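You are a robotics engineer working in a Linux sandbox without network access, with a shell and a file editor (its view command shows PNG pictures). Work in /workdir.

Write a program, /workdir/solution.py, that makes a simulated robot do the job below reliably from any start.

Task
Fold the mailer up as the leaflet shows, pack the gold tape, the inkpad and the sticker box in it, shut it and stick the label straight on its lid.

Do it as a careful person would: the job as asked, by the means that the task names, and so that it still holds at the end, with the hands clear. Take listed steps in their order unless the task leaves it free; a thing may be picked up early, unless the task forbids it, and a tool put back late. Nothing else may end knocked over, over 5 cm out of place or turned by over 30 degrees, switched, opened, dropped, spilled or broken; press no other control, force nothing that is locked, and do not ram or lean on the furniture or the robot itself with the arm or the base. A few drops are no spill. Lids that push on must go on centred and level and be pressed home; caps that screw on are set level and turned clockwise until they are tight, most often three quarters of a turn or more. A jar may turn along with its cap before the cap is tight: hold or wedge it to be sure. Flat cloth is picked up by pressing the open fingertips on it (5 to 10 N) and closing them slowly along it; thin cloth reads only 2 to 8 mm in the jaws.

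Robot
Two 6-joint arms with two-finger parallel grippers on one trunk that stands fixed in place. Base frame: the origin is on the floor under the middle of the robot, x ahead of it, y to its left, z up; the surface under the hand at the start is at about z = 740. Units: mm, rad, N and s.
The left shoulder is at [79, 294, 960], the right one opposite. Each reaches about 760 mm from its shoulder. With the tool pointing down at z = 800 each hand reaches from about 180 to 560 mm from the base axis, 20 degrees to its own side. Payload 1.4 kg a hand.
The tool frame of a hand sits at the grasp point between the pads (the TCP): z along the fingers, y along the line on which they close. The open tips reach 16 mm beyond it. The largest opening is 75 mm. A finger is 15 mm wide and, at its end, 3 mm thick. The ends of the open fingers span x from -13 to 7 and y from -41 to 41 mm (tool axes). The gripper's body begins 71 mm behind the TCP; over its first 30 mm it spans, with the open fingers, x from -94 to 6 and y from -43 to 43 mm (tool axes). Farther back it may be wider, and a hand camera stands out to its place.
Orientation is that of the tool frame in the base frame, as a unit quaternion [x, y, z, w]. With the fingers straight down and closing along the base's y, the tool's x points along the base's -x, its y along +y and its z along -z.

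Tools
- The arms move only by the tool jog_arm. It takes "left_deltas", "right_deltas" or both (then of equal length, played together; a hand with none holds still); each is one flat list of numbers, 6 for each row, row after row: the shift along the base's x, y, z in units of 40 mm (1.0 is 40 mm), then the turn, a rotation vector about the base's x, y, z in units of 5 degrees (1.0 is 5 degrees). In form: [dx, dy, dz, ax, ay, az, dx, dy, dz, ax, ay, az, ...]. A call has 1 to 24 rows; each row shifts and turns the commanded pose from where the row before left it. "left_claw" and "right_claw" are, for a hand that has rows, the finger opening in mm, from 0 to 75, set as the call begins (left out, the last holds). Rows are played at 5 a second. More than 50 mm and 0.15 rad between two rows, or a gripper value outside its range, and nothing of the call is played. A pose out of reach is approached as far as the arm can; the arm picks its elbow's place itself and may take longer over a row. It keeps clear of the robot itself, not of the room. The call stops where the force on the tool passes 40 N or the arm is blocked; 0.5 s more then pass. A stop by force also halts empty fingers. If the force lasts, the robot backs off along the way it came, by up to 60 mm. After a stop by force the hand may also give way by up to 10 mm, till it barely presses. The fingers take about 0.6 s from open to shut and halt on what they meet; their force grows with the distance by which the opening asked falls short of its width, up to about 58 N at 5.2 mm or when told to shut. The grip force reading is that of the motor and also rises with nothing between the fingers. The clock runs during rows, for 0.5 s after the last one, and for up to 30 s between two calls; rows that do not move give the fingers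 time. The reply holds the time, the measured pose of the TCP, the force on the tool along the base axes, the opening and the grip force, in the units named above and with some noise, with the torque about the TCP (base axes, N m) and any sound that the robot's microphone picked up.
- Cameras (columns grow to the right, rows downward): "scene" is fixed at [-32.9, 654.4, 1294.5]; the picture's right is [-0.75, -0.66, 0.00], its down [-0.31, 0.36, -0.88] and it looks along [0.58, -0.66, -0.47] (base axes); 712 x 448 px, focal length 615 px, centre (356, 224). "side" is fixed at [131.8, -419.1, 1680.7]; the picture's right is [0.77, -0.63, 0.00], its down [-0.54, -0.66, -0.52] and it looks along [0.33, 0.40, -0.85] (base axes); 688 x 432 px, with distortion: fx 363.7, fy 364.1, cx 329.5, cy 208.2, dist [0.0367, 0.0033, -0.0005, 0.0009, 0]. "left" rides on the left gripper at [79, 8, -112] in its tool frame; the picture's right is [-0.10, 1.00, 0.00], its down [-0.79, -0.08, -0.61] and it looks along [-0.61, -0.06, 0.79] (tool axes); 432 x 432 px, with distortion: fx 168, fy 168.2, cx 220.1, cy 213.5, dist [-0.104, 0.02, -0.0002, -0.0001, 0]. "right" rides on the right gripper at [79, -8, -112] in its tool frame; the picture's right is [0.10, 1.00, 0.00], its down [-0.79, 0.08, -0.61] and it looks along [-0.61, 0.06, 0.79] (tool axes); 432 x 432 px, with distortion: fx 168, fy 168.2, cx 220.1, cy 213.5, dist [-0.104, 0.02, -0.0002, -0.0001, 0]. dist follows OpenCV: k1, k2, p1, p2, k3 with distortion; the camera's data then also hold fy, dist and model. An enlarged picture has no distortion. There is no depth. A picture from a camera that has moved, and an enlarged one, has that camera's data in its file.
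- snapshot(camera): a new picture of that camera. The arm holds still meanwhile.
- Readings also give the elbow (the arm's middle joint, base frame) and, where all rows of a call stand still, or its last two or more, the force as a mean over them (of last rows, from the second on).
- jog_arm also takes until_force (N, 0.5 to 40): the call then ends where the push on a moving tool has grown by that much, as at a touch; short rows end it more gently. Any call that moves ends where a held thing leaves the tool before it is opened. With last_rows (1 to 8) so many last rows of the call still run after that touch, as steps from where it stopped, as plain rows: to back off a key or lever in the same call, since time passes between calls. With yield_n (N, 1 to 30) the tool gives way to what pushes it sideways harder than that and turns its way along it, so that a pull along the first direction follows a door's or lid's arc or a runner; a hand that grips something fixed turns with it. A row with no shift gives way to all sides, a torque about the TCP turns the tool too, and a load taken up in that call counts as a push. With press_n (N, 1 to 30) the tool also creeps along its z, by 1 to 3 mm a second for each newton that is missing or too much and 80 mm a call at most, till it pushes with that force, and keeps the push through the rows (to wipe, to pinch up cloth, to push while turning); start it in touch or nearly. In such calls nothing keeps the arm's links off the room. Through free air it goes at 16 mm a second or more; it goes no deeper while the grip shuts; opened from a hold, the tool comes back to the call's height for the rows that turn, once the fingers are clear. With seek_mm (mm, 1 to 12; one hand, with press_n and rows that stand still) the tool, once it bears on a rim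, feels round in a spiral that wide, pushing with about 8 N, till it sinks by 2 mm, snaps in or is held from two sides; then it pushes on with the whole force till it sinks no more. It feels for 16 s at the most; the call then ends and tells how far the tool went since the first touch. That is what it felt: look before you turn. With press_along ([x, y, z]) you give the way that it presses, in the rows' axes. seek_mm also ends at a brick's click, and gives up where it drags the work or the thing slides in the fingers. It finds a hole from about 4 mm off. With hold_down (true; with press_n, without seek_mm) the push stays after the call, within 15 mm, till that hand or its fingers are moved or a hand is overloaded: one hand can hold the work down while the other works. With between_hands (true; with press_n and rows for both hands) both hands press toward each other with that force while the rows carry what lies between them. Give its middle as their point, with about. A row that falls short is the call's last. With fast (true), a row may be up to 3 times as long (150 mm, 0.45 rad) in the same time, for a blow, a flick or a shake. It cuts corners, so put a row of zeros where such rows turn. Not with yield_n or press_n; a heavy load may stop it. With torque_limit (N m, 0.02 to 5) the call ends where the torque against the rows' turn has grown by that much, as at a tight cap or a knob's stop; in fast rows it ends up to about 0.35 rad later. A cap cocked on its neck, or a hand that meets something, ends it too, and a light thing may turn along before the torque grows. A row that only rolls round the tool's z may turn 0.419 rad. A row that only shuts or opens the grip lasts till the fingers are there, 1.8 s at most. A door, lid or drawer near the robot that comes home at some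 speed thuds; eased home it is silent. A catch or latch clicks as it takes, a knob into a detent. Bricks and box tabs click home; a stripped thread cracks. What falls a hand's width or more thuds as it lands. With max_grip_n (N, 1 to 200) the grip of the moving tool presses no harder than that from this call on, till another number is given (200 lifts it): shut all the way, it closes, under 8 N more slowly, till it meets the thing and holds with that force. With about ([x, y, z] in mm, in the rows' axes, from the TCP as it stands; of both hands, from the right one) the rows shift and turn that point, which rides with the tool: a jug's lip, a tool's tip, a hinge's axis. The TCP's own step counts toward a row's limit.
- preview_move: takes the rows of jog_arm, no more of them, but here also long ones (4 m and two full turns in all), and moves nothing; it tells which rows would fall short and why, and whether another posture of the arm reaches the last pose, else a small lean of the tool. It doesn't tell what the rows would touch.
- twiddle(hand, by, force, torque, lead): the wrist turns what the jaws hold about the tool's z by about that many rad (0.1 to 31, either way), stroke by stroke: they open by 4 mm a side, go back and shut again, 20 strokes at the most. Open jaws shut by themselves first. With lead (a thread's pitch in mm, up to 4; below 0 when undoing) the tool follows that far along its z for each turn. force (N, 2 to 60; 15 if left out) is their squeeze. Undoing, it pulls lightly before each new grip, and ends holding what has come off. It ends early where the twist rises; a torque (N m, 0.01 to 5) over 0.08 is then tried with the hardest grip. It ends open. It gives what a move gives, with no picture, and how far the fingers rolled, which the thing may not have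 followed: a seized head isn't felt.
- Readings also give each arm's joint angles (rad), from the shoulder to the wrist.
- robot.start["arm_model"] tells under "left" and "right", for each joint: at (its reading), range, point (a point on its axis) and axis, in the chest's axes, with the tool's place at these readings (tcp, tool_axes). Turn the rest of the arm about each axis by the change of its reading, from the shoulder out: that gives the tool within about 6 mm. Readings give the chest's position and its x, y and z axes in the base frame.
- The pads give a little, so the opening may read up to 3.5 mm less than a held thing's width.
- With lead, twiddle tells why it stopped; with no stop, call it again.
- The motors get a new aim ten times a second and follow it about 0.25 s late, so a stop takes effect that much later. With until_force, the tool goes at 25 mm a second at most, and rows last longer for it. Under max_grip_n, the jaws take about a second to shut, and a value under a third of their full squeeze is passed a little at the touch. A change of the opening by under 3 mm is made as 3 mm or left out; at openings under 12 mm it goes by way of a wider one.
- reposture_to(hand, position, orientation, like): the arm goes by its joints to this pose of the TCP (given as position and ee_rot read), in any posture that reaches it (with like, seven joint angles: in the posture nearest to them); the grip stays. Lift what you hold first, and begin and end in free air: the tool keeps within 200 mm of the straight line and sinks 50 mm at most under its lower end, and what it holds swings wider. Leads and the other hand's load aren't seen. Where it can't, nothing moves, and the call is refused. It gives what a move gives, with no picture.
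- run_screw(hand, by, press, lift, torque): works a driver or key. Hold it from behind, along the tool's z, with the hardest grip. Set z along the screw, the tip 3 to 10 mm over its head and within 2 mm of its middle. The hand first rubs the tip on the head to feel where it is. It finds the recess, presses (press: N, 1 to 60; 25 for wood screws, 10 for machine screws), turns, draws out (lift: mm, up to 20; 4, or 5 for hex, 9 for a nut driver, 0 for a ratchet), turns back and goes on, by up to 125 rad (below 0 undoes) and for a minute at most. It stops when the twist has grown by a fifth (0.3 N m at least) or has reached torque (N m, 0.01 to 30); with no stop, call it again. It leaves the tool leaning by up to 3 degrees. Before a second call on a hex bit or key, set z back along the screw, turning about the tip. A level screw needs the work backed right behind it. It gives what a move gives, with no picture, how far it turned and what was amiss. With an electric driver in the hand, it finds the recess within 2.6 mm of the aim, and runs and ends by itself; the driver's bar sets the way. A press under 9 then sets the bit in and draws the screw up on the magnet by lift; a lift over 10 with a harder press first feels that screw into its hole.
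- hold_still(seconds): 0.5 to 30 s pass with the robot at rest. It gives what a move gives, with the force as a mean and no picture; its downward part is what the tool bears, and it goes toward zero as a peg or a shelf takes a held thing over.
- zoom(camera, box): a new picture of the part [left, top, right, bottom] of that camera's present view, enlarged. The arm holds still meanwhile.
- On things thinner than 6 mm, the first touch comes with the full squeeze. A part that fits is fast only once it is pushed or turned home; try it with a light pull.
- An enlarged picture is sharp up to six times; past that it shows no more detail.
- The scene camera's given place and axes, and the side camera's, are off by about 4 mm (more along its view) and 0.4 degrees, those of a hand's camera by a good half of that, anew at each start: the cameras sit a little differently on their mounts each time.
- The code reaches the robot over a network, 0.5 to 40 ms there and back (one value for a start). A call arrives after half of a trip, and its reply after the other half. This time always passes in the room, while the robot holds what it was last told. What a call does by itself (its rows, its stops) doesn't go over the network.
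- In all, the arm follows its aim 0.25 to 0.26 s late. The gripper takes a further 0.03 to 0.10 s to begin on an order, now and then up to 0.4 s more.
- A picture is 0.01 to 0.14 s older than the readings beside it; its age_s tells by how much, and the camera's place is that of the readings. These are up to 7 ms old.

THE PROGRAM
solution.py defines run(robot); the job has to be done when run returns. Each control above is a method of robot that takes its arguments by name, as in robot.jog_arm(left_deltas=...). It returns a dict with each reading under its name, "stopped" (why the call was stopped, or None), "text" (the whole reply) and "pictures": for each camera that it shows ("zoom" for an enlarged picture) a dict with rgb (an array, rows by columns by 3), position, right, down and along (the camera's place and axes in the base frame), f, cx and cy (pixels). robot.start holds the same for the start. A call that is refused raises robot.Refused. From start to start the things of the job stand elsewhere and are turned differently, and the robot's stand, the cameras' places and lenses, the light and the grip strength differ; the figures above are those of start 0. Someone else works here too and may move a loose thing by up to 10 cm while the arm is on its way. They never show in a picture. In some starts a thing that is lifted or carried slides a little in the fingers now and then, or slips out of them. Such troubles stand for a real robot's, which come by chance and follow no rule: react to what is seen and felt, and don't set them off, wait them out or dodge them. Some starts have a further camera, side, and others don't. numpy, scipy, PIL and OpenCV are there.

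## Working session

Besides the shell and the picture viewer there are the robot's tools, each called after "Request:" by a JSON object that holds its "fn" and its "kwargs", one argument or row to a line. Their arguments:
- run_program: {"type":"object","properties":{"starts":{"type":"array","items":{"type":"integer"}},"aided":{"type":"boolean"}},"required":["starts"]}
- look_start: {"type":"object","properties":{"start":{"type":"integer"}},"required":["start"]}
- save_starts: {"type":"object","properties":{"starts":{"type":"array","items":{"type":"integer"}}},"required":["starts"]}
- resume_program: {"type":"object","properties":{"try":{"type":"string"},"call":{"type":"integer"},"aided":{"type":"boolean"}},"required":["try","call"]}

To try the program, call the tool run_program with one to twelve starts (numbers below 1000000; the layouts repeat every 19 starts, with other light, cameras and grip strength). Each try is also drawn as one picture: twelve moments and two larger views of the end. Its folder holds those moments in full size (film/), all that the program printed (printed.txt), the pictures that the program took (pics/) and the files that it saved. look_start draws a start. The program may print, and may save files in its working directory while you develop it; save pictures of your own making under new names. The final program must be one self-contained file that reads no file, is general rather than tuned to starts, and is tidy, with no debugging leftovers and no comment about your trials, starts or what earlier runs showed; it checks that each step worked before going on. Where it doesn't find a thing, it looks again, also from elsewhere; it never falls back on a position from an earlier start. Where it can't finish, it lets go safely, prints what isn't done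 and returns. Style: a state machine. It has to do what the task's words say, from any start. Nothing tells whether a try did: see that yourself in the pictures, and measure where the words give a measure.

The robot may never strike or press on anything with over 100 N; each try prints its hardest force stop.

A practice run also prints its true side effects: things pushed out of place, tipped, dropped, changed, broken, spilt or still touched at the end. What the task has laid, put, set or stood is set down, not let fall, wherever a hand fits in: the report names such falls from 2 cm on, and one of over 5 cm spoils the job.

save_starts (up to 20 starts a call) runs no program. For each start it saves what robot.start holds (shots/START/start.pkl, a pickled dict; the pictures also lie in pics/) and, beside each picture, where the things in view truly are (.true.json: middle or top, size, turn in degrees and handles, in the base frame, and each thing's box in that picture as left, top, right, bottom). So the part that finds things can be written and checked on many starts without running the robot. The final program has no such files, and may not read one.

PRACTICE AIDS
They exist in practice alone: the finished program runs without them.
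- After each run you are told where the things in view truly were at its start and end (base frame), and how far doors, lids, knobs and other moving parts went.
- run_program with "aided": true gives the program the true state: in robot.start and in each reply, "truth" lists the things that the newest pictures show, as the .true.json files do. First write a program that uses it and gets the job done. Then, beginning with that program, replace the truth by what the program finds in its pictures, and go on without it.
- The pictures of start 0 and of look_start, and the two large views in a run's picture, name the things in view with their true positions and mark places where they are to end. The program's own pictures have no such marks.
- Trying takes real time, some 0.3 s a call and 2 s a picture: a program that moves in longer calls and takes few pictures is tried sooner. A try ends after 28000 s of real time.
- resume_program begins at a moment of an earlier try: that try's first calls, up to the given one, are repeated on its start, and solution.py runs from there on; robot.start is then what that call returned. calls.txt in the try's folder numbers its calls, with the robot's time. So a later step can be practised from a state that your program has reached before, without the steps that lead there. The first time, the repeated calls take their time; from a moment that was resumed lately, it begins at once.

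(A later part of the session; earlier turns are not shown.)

```bash
cd /workdir; wc -l src/*.py; cat src/i_finish.py
```

```text
   146 src/a_base.py
   338 src/b_arm.py
   106 src/c_card.py
   443 src/d_sight.py
    74 src/dev.py
   290 src/e_room.py
   253 src/f_skill.py
   200 src/g_bench.py
   460 src/h_job.py
   483 src/i_finish.py
    89 src/j_main.py
  2882 total


# ---------------------------------------------------------------- packing, shutting and labelling

LID_TOP = 52.5


class Finishing(Folding):
    """The steps that fill the box, shut it and label it."""

    @staticmethod
    def round_thing(foot, yaw, lean):
        """The hand frame with level jaws round a low thing that stands at a point."""
        t = frame(foot, turn(yaw * DEG * Z) @ pointing(0, (-lean, 0)))
        return shifted(t @ frame(-6 * X), 3 * Z) @ frame((9 - lean / 12) * vec(np.cos(lean * DEG), 0, -np.sin(lean * DEG)))

    def plan_pick(self, arm, name):
        """Grips one of the goods across its flats, leaning the hand as far as the reach calls for."""
        thing = self.room.blocks[name].frame
        foot = thing[:3, 3] - GOODS_HEIGHT / 2 * Z
        ahead = np.arctan2(*(foot - arm.points[0])[1::-1]) / DEG

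        def keys_for(yaw, lean, width):
            t = self.round_thing(foot, yaw, lean)
            return [Key(shifted(t, 28 * Z), width), Key(t, width), Key(shifted(t, 68 * Z), GOODS[name])]

        yaws = ahead + wrapped(heading(thing) / DEG - ahead, 10) + np.arange(-90, 61, 10)
        askew = abs(wrapped(yaws - heading(thing) / DEG, 90)) * (name != "gold tape")
        options = [(off / 7 + abs(yaw - ahead + 20) / 60 + abs(lean - 18) / 12 + (28 - spare) / 6, (yaw, lean, GOODS[name] + spare))
                   for yaw, off in zip(yaws, askew) if off < 35 for lean in (0, 10, 18, 24, 30, 35, 39, 43)
                   if arm.solve(self.round_thing(foot, yaw, lean)) is not None for spare in (28, 18)]
        return self.room.choose(arm, keys_for, sorted(options), (name, "board", "table", "floor"), self.room.other(arm), 5)

    def plan_drag(self, arm, name):
        """Presses the closed fingertips on one of the goods and draws it toward the shoulder."""
        top = carry(self.room.blocks[name].frame, GOODS_HEIGHT / 2 * Z)
        way, low = unit((arm.points[0] - top) * [1, 1, 0]), min(-4, BOARD_TOP + 9 - top[2])

        def keys_for(roll, lean, length):
            axes = pointing(np.arctan2(-way[1], -way[0]) / DEG + roll, lean * way[:2])
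            return [Key(frame(top + near * way + up * Z, axes), 0, -push * Z)
                    for near, up, push in ((0, 25, 0), (0, low, 1), (length, low, 1), (length, 60, 0))]

        return self.room.choose(arm, keys_for, around((-90, 180, 0, 1), (30, 5, 2, 6), (55, 10, 2, 0)), (name, "board", "table"),
                                self.room.other(arm), 5)

    def is_handy(self, arm, name):
        """Whether one of the goods lies flat and can be gripped."""
        return self.room.blocks[name].frame[2, 2] > 0.99 and merit_of(self.plan_pick, arm, name) > -np.inf

    def fetch(self, arm, name):
        """Draws one of the goods onto the board if it has tipped over the far edge or lies too far off."""
        for _ in range(3):
            if self.is_handy(arm, name):
                return
            self.sight(arm, name, self.plan_drag)
            plan = self.plan_drag(arm, name)
            self.reach(plan)
            self.rig.settle(arm, within=2, tries=2)
            self.follow(plan, plan.keys[1:2], 20, 1)
            self.W(arm, 0)  #DEV
            self.follow(plan, plan.keys[2:3], 25, 1)
            self.W(arm, 0)  #DEV
            self.follow(plan, plan.keys[3:], 60)
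            self.rig.grip(arm, 75)
            self.spy(arm, name, plan.keys[2].frame[:3, 3]) or self.seek(arm, [name])

    def slot(self, name, taken):
        """The first free place for one of the goods in a row across the box."""
        places = np.arange(-64, 71 - GOODS[name]) + GOODS[name] / 2
        return max(places, key=lambda y: min([7] + [abs(y - at) - (GOODS[name] + GOODS[other]) / 2 for other, at in taken.items()]))

    def plan_lay(self, arm, name, slot, lean):
        """Lowers one of the goods into its slot. The hand may lean a little less than when it took hold."""
        def keys_for(x, y, yaw, tip):
            foot = carry(self.mailer.frame, [x, y, CARD - 1 + GOODS[name] / 2 * np.sin(tip * DEG)])
            t = self.round_thing(foot, yaw + heading(self.mailer.frame) / DEG, lean - tip)
            return [Key(shifted(t, up * Z), GOODS[name] + 8) for up in (66, 30, 0)]

        options = around((-3, 3, 1, 1), (slot, 4, 1 if slot > -40 else 0, 1), (-90, 8, 1, 1), (np.clip(lean - 30, 0, 8), 4, 0, 2))
        return self.room.choose(arm, keys_for, options, ("floor", "board", *GOODS), enough=3)

    def fetch_goods(self):
        self.seek(self.left, GOODS)
        for name in GOODS:
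            self.fetch(self.left, name)

    def turn_box(self):
        """Turns the box end on to the arm that packs, whose wrist then passes the lid. The far goods go in first."""
        arm, other = self.rig.arms
        self.stand_by(arm)
        leans, slots = {name: self.plan_pick(arm, name).option[1] for name in GOODS}, {}
        self.order = sorted(GOODS, key=leans.get, reverse=True)
        for name in self.order:
            slots[name] = self.slot(name, slots)
        self.slide(other, self.place_for(lambda: [self.plan_lay(arm, name, slots[name], leans[name]) for name in GOODS], 40)[0])
        self.park(other)
        self.look(arm, other, slid=5)

    def is_packed(self, name):
        """Whether one of the goods lies in the box, and clear of where the wings and the flap come down if it can be helped."""
        thing = self.room.blocks[name]
        local = inverse(self.mailer.frame) @ thing.frame
        outline = FIGURES[name].outlines[0] @ local[:2, :2].T + local[:2, 3]
        log('lies', local[:2, 3], abs(outline).max(0))  #DEV
        if (abs(outline) < vec(44, 76) + self.room.wary).all():
            self.packed[name] = local[1, 3]
        return name in self.packed

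    def spy(self, arm, name, near):
        return self.find(name, [self.close_up(arm.name, near, 130)], near, 45)

    def sight(self, arm, name, plan_for):
        """Hovers over one of the goods till that is seen to stay in its place."""
        for _ in range(4):
            before = self.room.blocks[name].frame[:3, 3]
            self.room.travel(arm, plan_for(arm, name).keys[-1].frame, 75)
            if not self.spy(arm, name, before):
                self.seek(arm, [name])
            elif np.linalg.norm(self.room.blocks[name].frame[:3, 3] - before) < 20:
                return
        raise Trouble("the %s is not where it was seen" % name)

    def check_hold(self, arm, name):
        if arm.width < 10:
            arm.cargo = []
            raise Trouble("the %s has slipped out of the fingers" % name)

    def pick(self, arm, name):
        self.fetch(arm, name)
        self.sight(arm, name, self.plan_pick)
        self.fetch(arm, name)
        plan = self.plan_pick(arm, name)
        self.reach(plan)
        self.rig.settle(arm, within=2, tries=2)
        self.follow(plan, plan.keys[1:2], 35, 1)
        self.rig.grip(arm, 0, 7, max_grip_n=14)
        thing, self.lean, self.way_back = self.room.blocks.pop(name), plan.option[1], plan.keys[:0:-1]
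        arm.cargo = [(inverse(plan.keys[1].frame) @ thing.frame, *thing.solid())]
        self.rig.move(arm, plan.keys[2].frame, speed=80)
        log(name, 'width', arm.width, vec(*plan.option))  #DEV
        self.check_hold(arm, name)

    def lay(self, arm, name):
        slot = self.slot(name, self.packed)
        self.room.travel(arm, self.plan_lay(arm, name, slot, self.lean).keys[0].frame, speed=150)
        self.check_hold(arm, name)
        self.look(arm, slid=3)
        plan = self.plan_lay(arm, name, slot, self.lean)
        self.room.travel(arm, plan.keys[0].frame, speed=60)
        self.rig.settle(arm, within=1.5, tries=2)
        self.rig.move(arm, plan.keys[-1].frame, speed=40, rest=1)
        self.W(arm, 0)  #DEV
        self.check_hold(arm, name)
        place = arm.hand() @ arm.cargo.pop()[0]
        self.room.blocks[name] = Block(place, (GOODS[name], GOODS[name], GOODS_HEIGHT), 2)
        self.rig.grip(arm, GOODS[name] + 12, max_grip_n=200)
        self.rig.move(arm, plan.keys[0].frame, speed=60)
        self.find(name, [self.close_up(arm.name, place[:3, 3], 110)], place[:3, 3], 30)

    def pack(self):
        """Puts the next of the goods in the box."""
        arm, name = self.left, next(name for name in self.order if name not in self.packed)
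        if not arm.cargo:
            if name not in self.room.blocks:
                self.peer_in(arm, name) or self.seek(arm, [name])
            if self.is_packed(name):
                return
            self.pick(arm, name)
        self.lay(arm, name)
        if not self.is_packed(name):
            raise Trouble("the %s is not in the box" % name)

    def peer_in(self, arm, name):
        """Looks for one of the goods in the box."""
        middle = self.mailer.frame[:3, 3]
        self.room.travel(arm, shifted(self.plan_lay(arm, name, 35, 5, 0).keys[0].frame, 25 * Z), 75)
        return self.find(name, [self.close_up(arm.name, middle, 140)], middle, 80)

    def lid_key(self, arm, name, x, y, out, width, push=(0, 0, 0), **angles):
        """The hand astride the lid or its flap, with these at some angles."""
        now = {**self.mailer.angles(), **angles}
        pitch = 90 - now["back"] - now["lid"] - now["flap"] * (name == "flap")
        return Key(self.pose(arm, self.spot(arm, name, angles, x, y), -90, 0, out, pitch=pitch), width, self.toward(arm, push), angles)

    def plan_wing(self, arm):
        """Twists a wing square in the jaws, as a push would bend the lid instead, then pushes it on with one finger."""
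        name, start = arm.name + " wing", self.mailer.angle(arm.name + " wing")

        def keys_for(out, x, twisted):
            def swung(angle):
                frames = panel_frames(self.mailer.frame, {**self.mailer.angles(), name: angle})
                return frames[name] @ inverse(frames["lid"]) @ self.lid_key(arm, "lid", x, 111, out, 0).frame

            def key(angle, width=0, away=0):
                return Key(swung(angle) @ frame(-away * Z), width, angles={name: angle})

            def push(angle, force):
                corner = carry(swung(angle), [-6.5, arm.side * CARD / 2, 0])
                t = frame(corner, swung(twisted)[:3, :3]) @ frame([6.5, -arm.side * 15, 0])
                way = 0.7 * (angle - 90) * DEG
                return Key(t, 30, self.toward(arm, force * vec(np.sin(way), -np.cos(way), 0)), {name: angle})

            return [key(start, 30, 40), key(start, 30), *map(key, np.linspace(start, twisted, 5)),
                    *(push(angle, 3.4) for angle in np.linspace(twisted + 5, 148 + 6 * (start > 60), 5)), push(110, 2), key(twisted, 30), key(twisted, 30, 40)]

        return self.room.choose(arm, keys_for, around((50, 5, 1, 2), (154, 6, 1, 1), (82, 8, 1, 0)), (name,), enough=4)

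    def plan_ending(self):
        """All the work that is done after the box has been moved for the last time."""
        (left, right), (end, out) = self.rig.arms, self.corner
        works = []
        for lid in (0, 7):
            with self.mailer.supposing({"flap": 77 + lid / 2, "lid": lid, "right wing": 88}):
                works.append(self.plan_shut(left))
        with self.mailer.supposing({"flap": 89, "lid": 89, "right wing": 88}):
            stick = self.plan_stick(right, end, out)
            works += [stick, self.plan_dabs(left, [(3, -5 * end)], stick.shapes[4:])]
        return works + [self.plan_twist(right)]

    def gauge_wing(self, arm):
        self.gauge([arm.name + " wing"], [30, arm.side * 80, 105], self.rig.arms)
        return self.mailer.angle(arm.name + " wing")

    def fold_wing(self, arm):
        name, other = arm.name + " wing", self.rig.other(arm)
        for good in GOODS:
            self.room.blocks.pop(good, None)
        self.stand_by(arm)
        least = 84 + 4 * min(self.failures["lid"], 1) - self.room.wary
        if self.mailer.angle(name) > 45 and self.gauge_wing(arm) >= least + self.room.wary:
            return
        self.corner = self.plan_peel(self.right, self.room.blocks["label"].frame).option[:2]
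        place = self.place_for(lambda: [self.plan_wing(arm)] + (self.plan_ending() if arm is self.right else []))[0]
        with self.mailer.supposing({"place": place}):
            shapes = self.plan_wing(arm).shapes
        self.grip_front(other, place, shapes)
        self.reach(self.plan_wing(arm))
        self.look(arm, other, slid=4)
        plan = self.plan_wing(arm)
        self.reach(plan)
        self.rig.settle(arm, within=1.5, tries=2)
        self.follow(plan, plan.keys[1:3], 50, 2)
        self.follow(plan, plan.keys[3:7], 70)
        self.S('twisted', arm)  #DEV
        self.drive(plan, plan.keys[7:12], 8)
        self.robot.hold_still(seconds=8)
        self.S('held', arm)  #DEV
        self.follow(plan, plan.keys[12:], 70)
        self.ungrip(other)
        self.stand_by(other)
        self.belief.loosen("lid", 4)
        self.mailer.expect(name, 80, 20)
        self.look(arm, other, slid=5)
        self.gauge_wing(arm)
        self.check_angle(name, least)

    def place_box(self):
        """Moves the box if the rest of the work cannot be done where it stands."""
        with suppress(Trouble):
            if min(work.merit for work in self.plan_ending()) > -2:
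                return
        arm, other = self.rig.arms[::1 if self.belief["place"][1] > 0 else -1]
        self.stand_by(other)
        self.slide(arm, self.place_for(self.plan_ending)[0])
        self.stand_by(arm)
        self.look(arm, other, slid=5)

    def plan_twist(self, arm):
        """Takes the flap by its edge and turns it over, while pressing the box on the board."""
        def keys_for(y, out, most):
            def key(angle, width, push=(0, 0, 0)):
                return self.lid_key(arm, "flap", 224, y, out, width, push, flap=angle)

            first = key(self.mailer.angle("flap"), 36)
            return [first._replace(frame=first.frame @ frame(-40 * Z)), first, first._replace(width=0),
                    *(key(angle, 0, (2.2, 0, -4)) for angle in np.linspace(first.angles["flap"] + 8, most, 5))]

        return self.room.choose(arm, keys_for, around((40, 8, 1, 1), (36, 6, 3, 2), (79, 5, 2, 0)), ("flap",), enough=4)

    def twist_flap(self):
        """The hand that holds the flap tells better than the pictures how the lid then stands."""
        arm = self.right
        plan = self.approach(lambda: self.plan_twist(arm))
        crease = inverse(plan.keys[-1].frame) @ self.lid_key(arm, "lid", 202.3, 40, 0, 0).frame
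        self.follow(plan, plan.keys[1:3], 60, 3)
        self.follow(plan, plan.keys[3:], 70, 1)
        self.mailer.expect("flap", plan.keys[-1].angles["flap"] - 2, 4)
        self.belief.loosen("lid", 4)
        self.look(arm, self.rig.other(arm), slid=5)
        self.check_grip(arm)
        self.belief["lid"][0] += self.swung("lid", self.lid_key(arm, "lid", 202.3, 40, 0, 0).frame, arm.hand() @ crease)
        log('lid by hand %.1f' % self.mailer.angle("lid"))  #DEV

    def plan_shut(self, arm):
        """Pushes the flap on down with one open finger, pinches it against the lid and cranks that over the box."""
        start, lid = self.mailer.angle("flap"), self.mailer.angle("lid")

        def keys_for(y, out, most):
            keys = []
            for angle in np.linspace(start, 108, 3):
                t = self.pose(arm, self.spot(arm, "flap", {"flap": angle}, 224, y, 0), -90, 0, out, pitch=-lid)
                t = self.against(t, 0, "flap", {"flap": angle})[0] @ frame(arm.side * 17 * Y)
                keys.append(Key(t, 34, self.toward(arm, (1.5, 0, -6.5)) * (angle > start), {"flap": angle}))
            keys.insert(0, keys[0]._replace(frame=shifted(keys[0].frame, 15 * Z)))
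            for angle in (lid, *np.linspace(lid + 6, most, 5)):
                x, push = (191, (0.5, 0, -6)) if angle == lid else (186, (0, 0, -4))
                key = self.lid_key(arm, "lid", x, y, out, 26, push, flap=125, lid=angle)
                keys.append(key._replace(frame=key.frame @ frame(-arm.side * (26 - CARD) / 2 * Y)))
            return keys + [keys[-1]._replace(frame=keys[-1].frame @ frame(-38 * Z), push=0 * Z)]

        return self.room.choose(arm, keys_for, around((25, 8, 2, 2), (30, 5, 2, 3), (66, 2, 1, 0)), ("flap", "lid"), enough=4)

    def plan_press(self, arm, angle, others):
        """Takes over the lid with the closed fingertips and presses it down."""
        def keys_for(y, yaw, out):
            def key(lid, push, above=0):
                t = self.pose(arm, self.spot(arm, "lid", {"lid": lid}, 180, y, 0), yaw, 5, out)
                return Key(shifted(self.against(t, 0, "lid", {"lid": lid})[0], above * Z), 0, -push * Z, {"lid": lid})

            return [key(angle, 0, 18), key(angle, 0), key(angle + 4, 3), key(90, 5)]

        return self.room.choose(arm, keys_for, around((45, 8, 2, 3), (-45, 20, 2, 2), (25, 5, 2, 3)), ("lid", "flap"), others, 6)

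    def shut(self):
        """Takes the bent flap over from the other hand and brings the lid down with the flap inside the front wall."""
        arm, other = self.rig.arms
        plan = self.plan_shut(arm)
        self.reach(plan)
        self.follow(plan, [plan.keys[1], plan.keys[1]._replace(push=self.toward(arm, (0.5, 0, -4)))], 30, 1)
        self.rig.press(other, np.zeros(3), rows=2)
        self.rig.grip(other, 28)
        self.rig.withdraw(other, 50)
        self.S('handed', arm)  #DEV
        self.follow(plan, plan.keys[2:4], 30, 1)
        self.S('108', arm)  #DEV
        self.follow(plan, plan.keys[4:5], 30, 1)
        self.S('118', arm)  #DEV
        before = self.mailer.frame
        self.mailer.expect("flap", 122, 15)
        self.stand_by(other)
        self.look(other, arm, slid=6)
        if gap(before, self.mailer.frame)[0] > 14:
            raise Trouble("the box has slid from under the finger")
        self.check_angle("flap", 98)
        self.follow(plan, plan.keys[5:-1], 60, 1)
        self.S('cranked')  #DEV
        angle = plan.keys[-1].angles["lid"]
        self.mailer.expect("lid", angle, 4)
        self.look(other, slid=6)
        if self.mailer.angle("lid") < 55:
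            self.follow(plan, plan.keys[-3:3:-1], 60, 3)
            self.mailer.expect("lid", 0, 8)
            raise Trouble("the lid has caught on a wall")
        press = self.plan_press(other, self.mailer.angle("lid"), self.room.other(other))
        self.reach(press)
        self.follow(press, press.keys[1:3], 25)
        self.S('taken over')  #DEV
        self.rig.press(arm, np.zeros(3))
        self.rig.withdraw(arm, 70, speed=40)
        self.S('out')  #DEV
        self.follow(press, press.keys[3:], 20, 2)
        self.S('down')  #DEV
        self.rig.press(other, -12 * Z, rest=10)
        self.S('pressed')  #DEV
        self.let_go(other)
        self.rig.withdraw(other, 0, 60)
        for name in ("lid", "flap"):
            self.mailer.expect(name, 89, 3)
        self.look(arm, other, slid=6)
        self.check_angle("lid", 83)

    @staticmethod
    def on_corner(arm, end, out, dip, shift=(0, 0, 0)):
        """In a label's frame, the hand that holds one of its near corners, bent up by dip."""
        axes = turn(-90 * DEG * Y) @ pointing(-90 * arm.side, (0, arm.side * out))
        return frame([-9.3, 37 * end, 0], turn(dip * DEG * Y)) @ frame(vec(-9.4, 0, 0) + shift, axes)

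    def plan_peel(self, arm, label):
        """Takes a corner that overhangs the feeder and rolls it up, so that the label peels off along its length."""
        def keys_for(end, out, dip):
            deeper, lower = 18.7 * (1 - np.cos(min(dip, 44) * DEG)), max(0, 18.7 * np.sin(dip * DEG) - 8)
            keys = [Key(label @ self.on_corner(arm, end, out, dip, shift), 26)
                    for shift in ((-30, 0, -lower), (deeper, 0, -lower), (deeper, 0, 0))]
            for roll, y, z in ((0, 0, 0), (16, 0, 1), (28, 3, 12), (28, 12, 32), (28, 24, 52), (28, 34, 70), (20, 36, 88)):
                peeled = frame([0, -end * y, z]) @ about(26 * end * Y, end * roll * DEG * X)
                keys.append(Key(label @ peeled @ self.on_corner(arm, end, out, dip), 0))
            return keys

        return self.room.choose(arm, keys_for, around((1, 2, 1, 0), (20, 10, 4, 1), (23, 6, 0, 5)), ("label",), enough=5)

    def peel_label(self):
        arm, near = self.right, self.room.blocks["label"].frame[:3, 3]
        self.stand_by(self.left)
        self.hover(arm, near + [-10, 0, 75], 10, 15)
        if not self.find("label", [self.close_up(arm.name, near, 110)], near, 40):
            self.seek(arm, ["label"])
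        plan = self.plan_peel(arm, self.room.blocks["label"].frame)
        self.reach(plan)
        self.rig.settle(arm, within=1.5, tries=2)
        self.follow(plan, plan.keys[1:3], 30, 1)
        self.rig.settle(arm, within=1.5, tries=2)
        self.follow(plan, plan.keys[3:4], 30, 3)
        for key in plan.keys[4:]:
            self.follow(plan, [key], 25, 1)
            log('peel lag %.0f' % gap(arm.hand(), arm.goal())[0])  #DEV
            if gap(arm.hand(), arm.goal())[0] > 26:
                raise Trouble("the label does not peel off")
        if self.gauge_label(self.room.blocks["label"].frame, 3, arm)[1] > 0.7:
            raise Trouble("the label has stayed on the feeder")
        self.corner, self.way_back = plan.option[:2], plan.keys[:2:-1]
        del self.room.blocks["label"]
        arm.cargo = [(inverse(self.on_corner(arm, *self.corner, 0)), *hull((-25, -28, 28, -43, 43), (2, -28, 28, -43, 43)))]
        self.L('peeled', arm)  #DEV

    def plan_stick(self, arm, end, out):
        """Sets the label's far edge on the lid, lowers the rest round that edge and draws the finger out from under it."""
        label = self.mailer.frame @ frame([2, 0, LID_TOP])

        def keys_for(dip):
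            keys = [Key(label @ frame(up * Z) @ about(28 * X, tilt * DEG * Y) @ about(37 * end * Y, -end * tilt / 5 * DEG * X)
                        @ self.on_corner(arm, end, out, dip - tilt), 0) for up, tilt in ((30, dip), (9, dip), (0, dip), (0, dip / 2), (0, 0))]
            free = label @ self.on_corner(arm, end, out, dip, (0, 0, 6))
            return keys + [Key(free, 12), Key(shifted(free, self.toward(arm, (-30, 0, 3))), 12)]

        return self.room.choose(arm, keys_for, around((22, 4, 0, 5)), ("lid", "flap", "front"), enough=5)

    def plan_dabs(self, arm, spots, others):
        """Presses on some spots of the lid with the closed fingertips."""
        def keys_for(yaw, out):
            return [Key(self.pose(arm, vec(x, arm.side * y, LID_TOP + up), yaw, -3, out), 0, -push * Z)
                    for k, (x, y) in enumerate(spots) for up, push in ((7 if k else 30, 0), (2, 0), (0, 4), (0, 4), (7, 0))]

        return self.room.choose(arm, keys_for, around((-80, 20, 0, 3), (8, 8, 1, 3)), ("lid",), others, 8)

    def gauge_label(self, expected, within, *arms):
        """By how many degrees the label is turned from a frame, and how clearly some hands' cameras show it about there."""
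        views = [self.close_up(arm.name, expected[:3, 3], 100) for arm in arms]
        place, fit = FIGURES["label"].find(views, expected[:3, 3], within, heading(expected) / DEG, within)
        self.found("label", views, expected, within, place, fit, [(0, fit, 0)])  #DEV
        log('label off', (inverse(expected) @ place)[:3, 3], '%.1f' % (heading(inverse(expected) @ place) / DEG))  #DEV
        return abs(heading(inverse(expected) @ place)) / DEG, fit

    def check_label(self, most):
        """Takes both hands aside and makes sure that the label lies on the lid, turned by some degrees at most."""
        for arm in self.rig.arms:
            self.stand_by(arm)
        self.look(*self.rig.arms, slid=3)
        turned, fit = self.gauge_label(self.mailer.frame @ frame(LID_TOP * Z), 20, *self.rig.arms)
        if fit < 0.3 or turned > most:
            raise Trouble("the label does not lie straight on the lid")

    def lay_label(self):
        """Lays the label on the lid and tacks it there with the other hand before letting go."""
        (other, arm), (end, out) = self.rig.arms, self.corner
        if arm.cargo:
            self.stand_by(other)
            self.approach(lambda: self.plan_stick(arm, end, out), other)
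            arm.cargo = []
            plan = self.plan_stick(arm, end, out)
            self.follow(plan, plan.keys[1:2], 30)
            self.rig.settle(arm)
            self.L('hover', arm)  #DEV
            self.follow(plan, plan.keys[2:5], 15, 1)
            dab = self.plan_dabs(other, [(3, -5 * end)], plan.shapes[4:])
            self.reach(dab)
            self.follow(dab, dab.keys[1:4], 25, 1)
            self.L('dabbed', arm)  #DEV
            self.follow(plan, plan.keys[5:6], 30, 2)
            self.follow(plan, plan.keys[6:], 15, 1)
            self.L('out', arm)  #DEV
        self.check_label(45)

    def smooth_label(self):
        """Presses the label on all over, row by row."""
        arm, end = self.left, self.corner[0]
        for spots in np.split(lattice((19, -19, 3), (-35 * end, 35 * end, 6)), 3):
            dab = self.plan_dabs(arm, spots, self.room.other(arm))
            self.reach(dab)
            self.follow(dab, dab.keys, 40)
            self.look(*self.rig.arms, slid=3)
        self.check_label(8)
        self.L('end', arm)  #DEV
```

```bash
cd /workdir; grep -n -B3 -A12 IndexError runs/098_start62/log.txt | cut -c1-220 | head -60; cat src/j_main.py; cat tools/ed.py
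```

```text
# ---------------------------------------------------------------- the state machine

State = namedtuple("State", "action following fallback creases", defaults=((),))
TRIES = 4


class Job(Finishing):
    """Goes from state to state. After trouble it lets go, looks again and takes up the work at a fallback state."""

    def states(self):
        """For each state: what it does, which comes next, which after trouble, and the creases that it bends."""
        left, right = self.rig.arms
        return {"survey": State(self.survey, "arrange", "survey"),
                "arrange": State(self.arrange, "raise walls", "arrange"),
                "raise walls": State(self.raise_walls, "front wall", "arrange", ["front", "back"]),
                "front wall": State(self.set_front, "back wall", "front wall", ["front"]),
                "back wall": State(self.set_back, "left ears", "back wall", ["back"]),
                "left ears": State(partial(self.fold_ears, left), "left wall", "left ears", ears_of(left)),
                "left wall": State(partial(self.roll, left), "left tab", "left ears", strip_of(left)),
                "left tab": State(partial(self.latch, left), "right ears", "left ears", strip_of(left)),
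                "right ears": State(partial(self.fold_ears, right), "right wall", "right ears", ears_of(right)),
                "right wall": State(partial(self.roll, right), "right tab", "right ears", strip_of(right)),
                "right tab": State(partial(self.latch, right), "fetch goods", "right ears", strip_of(right)),
                "fetch goods": State(self.fetch_goods, "turn box", "fetch goods"),
                "turn box": State(self.turn_box, "first good", "fetch goods"),
                "first good": State(self.pack, "second good", "first good"),
                "second good": State(self.pack, "third good", "second good"),
                "third good": State(self.pack, "left wing", "third good"),
                "left wing": State(partial(self.fold_wing, left), "right wing", "left wing", ["left wing"]),
                "right wing": State(partial(self.fold_wing, right), "place box", "right wing", ["right wing"]),
                "place box": State(self.place_box, "flap", "place box"),
                "flap": State(self.twist_flap, "lid", "place box", ["flap"]),
                "lid": State(self.shut, "peel label", "left wing", ["flap", "lid"]),
                "peel label": State(self.peel_label, "lay label", "peel label"),
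                "lay label": State(self.lay_label, "smooth label", "lay label"),
                "smooth label": State(self.smooth_label, "done", "smooth label")}

    def recover(self, creases):
        """Lets go of the card, takes both hands aside and looks at the mailer anew."""
        for arm in self.rig.arms:
            with suppress(Trouble):
                self.rig.press(arm, np.zeros(3), rows=2)
                if not arm.cargo:
                    self.rig.grip(arm, max(arm.width + 12, 30) if arm.width < 50 else arm.claw, max_grip_n=200)
                self.rig.withdraw(arm, 35, 5, 60)
        self.mailer.expect("back", self.mailer.angle("back") + self.mailer.angle("floor"), 5)
        self.mailer.expect("floor", 0, 0.5)
        if "feeder" in self.room.blocks:
            for arm in self.rig.arms:
                with suppress(Trouble):
                    self.stand_by(arm)
            for name in creases:                                # they have sprung back, or were left half bent
                self.mailer.expect(name, 0.6 * self.mailer.angle(name) + 5, 22)
            self.look(*self.rig.arms, slid=15)

    def give_up(self, undone):
        """Puts back what a hand still carries and tells what is left to do."""
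        for arm in self.rig.arms:
            if arm.cargo:
                with suppress(Exception):
                    self.room.travel(arm, self.way_back[0].frame)
                    self.rig.move(arm, *(key.frame for key in self.way_back), speed=40)
                    arm.cargo = []
                    self.ungrip(arm, arm.width + 20, 60)
        print("Not done: " + ", ".join(undone))

    def work(self, name="survey"):
        states = self.states()
        while name != "done":
            state, self.room.wary = states[name], 4 * self.failures[name]
            if self.entering(name): return  #DEV
            try:
                state.action()
                name = state.following
            except Exception as trouble:
                print("%s: %s" % (name, trouble))
                log('TROUBLE', trace())  #DEV
                with suppress(Exception):
                    self.recover(state.creases)
                self.failures[name] += 1
                if self.failures[name] == TRIES:
                    return self.give_up(list(states)[list(states).index(name):])
                name = state.fallback


def run(robot):
    Job(robot).work()
def sub(f,a,b):
    f='/workdir/'+f if '/' in f else __import__('glob').glob('/workdir/src/'+f+'_*.py')[0]
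    t=open(f).read(); assert t.count(a)==1,(f,t.count(a),a); open(f,'w').write(t.replace(a,b))
def put(f,name,text):
    """replace the method or function `name` (with decorators) by text"""
    import ast
    f='/workdir/'+f if '/' in f else __import__('glob').glob('/workdir/src/'+f+'_*.py')[0]
    t=open(f).read(); n=[n for n in ast.walk(ast.parse(t)) if isinstance(n,(ast.FunctionDef,ast.ClassDef)) and n.name==name]; assert len(n)==1,(name,len(n)); n=n[0]
    L=t.split('\n'); a=min([n.lineno]+[d.lineno for d in n.decorator_list])-1
    L[a:n.end_lineno+(0 if text else 1)]=text.strip('\n').split('\n') if text else []
    open(f,'w').write('\n'.join(L))
```

```bash
cd /workdir; grep -n -i "index" runs/098_start62/*.txt | cut -c1-260 | head -10; sed -n 8,50p bak/src_096/i_finish.py; grep -n "sticker box" -B6 -A8 src/d_sight.py | cut -c1-200
```

```text
class Finishing(Folding):
    """The steps that fill the box, shut it and label it."""

    @staticmethod
    def round_thing(foot, yaw, lean, short):
        """The hand frame with level jaws round a low thing that stands at a point, a little short of its middle."""
        t = frame(foot, turn(yaw * DEG * Z) @ pointing(0, (-lean, 0)))
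        return shifted(t @ frame(-6 * X), 3 * Z) @ frame((9 - lean / 12 + short) * vec(np.cos(lean * DEG), 0, -np.sin(lean * DEG)))

    def plan_pick(self, arm, name):
        """Grips one of the goods across its flats, leaning the hand as far as the reach calls for."""
        thing = self.room.blocks[name].frame
        foot = thing[:3, 3] - (GOODS_HEIGHT / 2 - 6 * np.linalg.norm(thing[:2, 2])) * Z
        ahead = np.arctan2(*(foot - arm.points[0])[1::-1]) / DEG

        def keys_for(yaw, lean, short, width):
            t = self.round_thing(foot, yaw, lean, short)
            return [Key(shifted(t, 28 * Z), width), Key(t, width), Key(shifted(t, 68 * Z), GOODS[name])]

        yaws = ahead + wrapped(heading(thing) / DEG - ahead, 10) + np.arange(-90, 61, 10)
        askew = abs(wrapped(yaws - heading(thing) / DEG, 90)) * (name != "gold tape")
        stances = [(lean, 0) for lean in (0, 10, 18, 24, 30, 35, 39, 43)] + [(44, 4), (45, 8), (46, 12)]
        options = [(off / 7 + abs(yaw - ahead + 20) / 60 + abs(lean - 18) / 12 + short / 2 + (28 - spare) / 6,
                    (yaw, lean, short, GOODS[name] + spare))
                   for yaw, off in zip(yaws, askew) if off < 35 for lean, short in stances
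                   if arm.solve(self.round_thing(foot, yaw, lean, short)) is not None for spare in (28, 18)]
        return self.room.choose(arm, keys_for, sorted(options), (name, "board", "table", "floor"), self.room.other(arm), 5)

    def slot(self, name, taken):
        """The first free place for one of the goods in a row across the box."""
        places = np.arange(-70, 71 - GOODS[name]) + GOODS[name] / 2
        return max(places, key=lambda y: min([8] + [abs(y - at) - (GOODS[name] + GOODS[other]) / 2 for other, at in taken.items()]))

    def plan_lay(self, arm, name, slot, lean, short):
        """Lowers one of the goods into its slot. The hand may lean a little less than when it took hold."""
        def keys_for(x, y, yaw, tip):
            foot = carry(self.mailer.frame, [x, y, CARD - 1 + GOODS[name] / 2 * np.sin(tip * DEG)])
            t = self.round_thing(foot, yaw + heading(self.mailer.frame) / DEG, lean - tip, short)
            return [Key(shifted(t, up * Z), GOODS[name] + 8) for up in (66, 30, 0)]

        options = around((-3, 3, 1, 1), (slot, 4, 2 if slot > -40 else 0, 1), (-90, 8, 1, 1), (np.clip(lean - 30, 0, 8), 4, 0, 2))
        return self.room.choose(arm, keys_for, options, ("floor", "board", *GOODS), enough=3)

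437-CIRCLE = 20 * np.c_[np.cos(np.arange(0, 6.28, 0.3)), np.sin(np.arange(0, 6.28, 0.3))]
438-FIGURES = {"board": Figure([oblong(370, 800)], 0, 180, 2.5, blue=1, pink=0.5, wood=-1),
439-           "blank": Figure([panel.outline for panel in PANELS.values()], 0, 360, 2.5, pink=1, blue=-1, wood=-1),
440-           "label": Figure([oblong(56, 85)], 0, 180, 0.6, [1], white=1, blue=-0.5, wood=-0.5, black=-0.5, pink=-0.5),
441-           "gold tape": Figure([CIRCLE], 16, 0, 1, [1, 0.6], gold=1.3, wood=0.2, blue=-0.5, pink=-0.5, purple=-1),
442-           "inkpad": Figure([oblong(34, 34)], 8, 90, 0.7, [1], purple=1.4, blue=-1, pink=-0.5, wood=-1),
443:           "sticker box": Figure([oblong(44, 44)], 16, 90, 0.8, [1], mint=1.2, white=0.1, blue=-1, pink=-0.4, wood=-1)}
```

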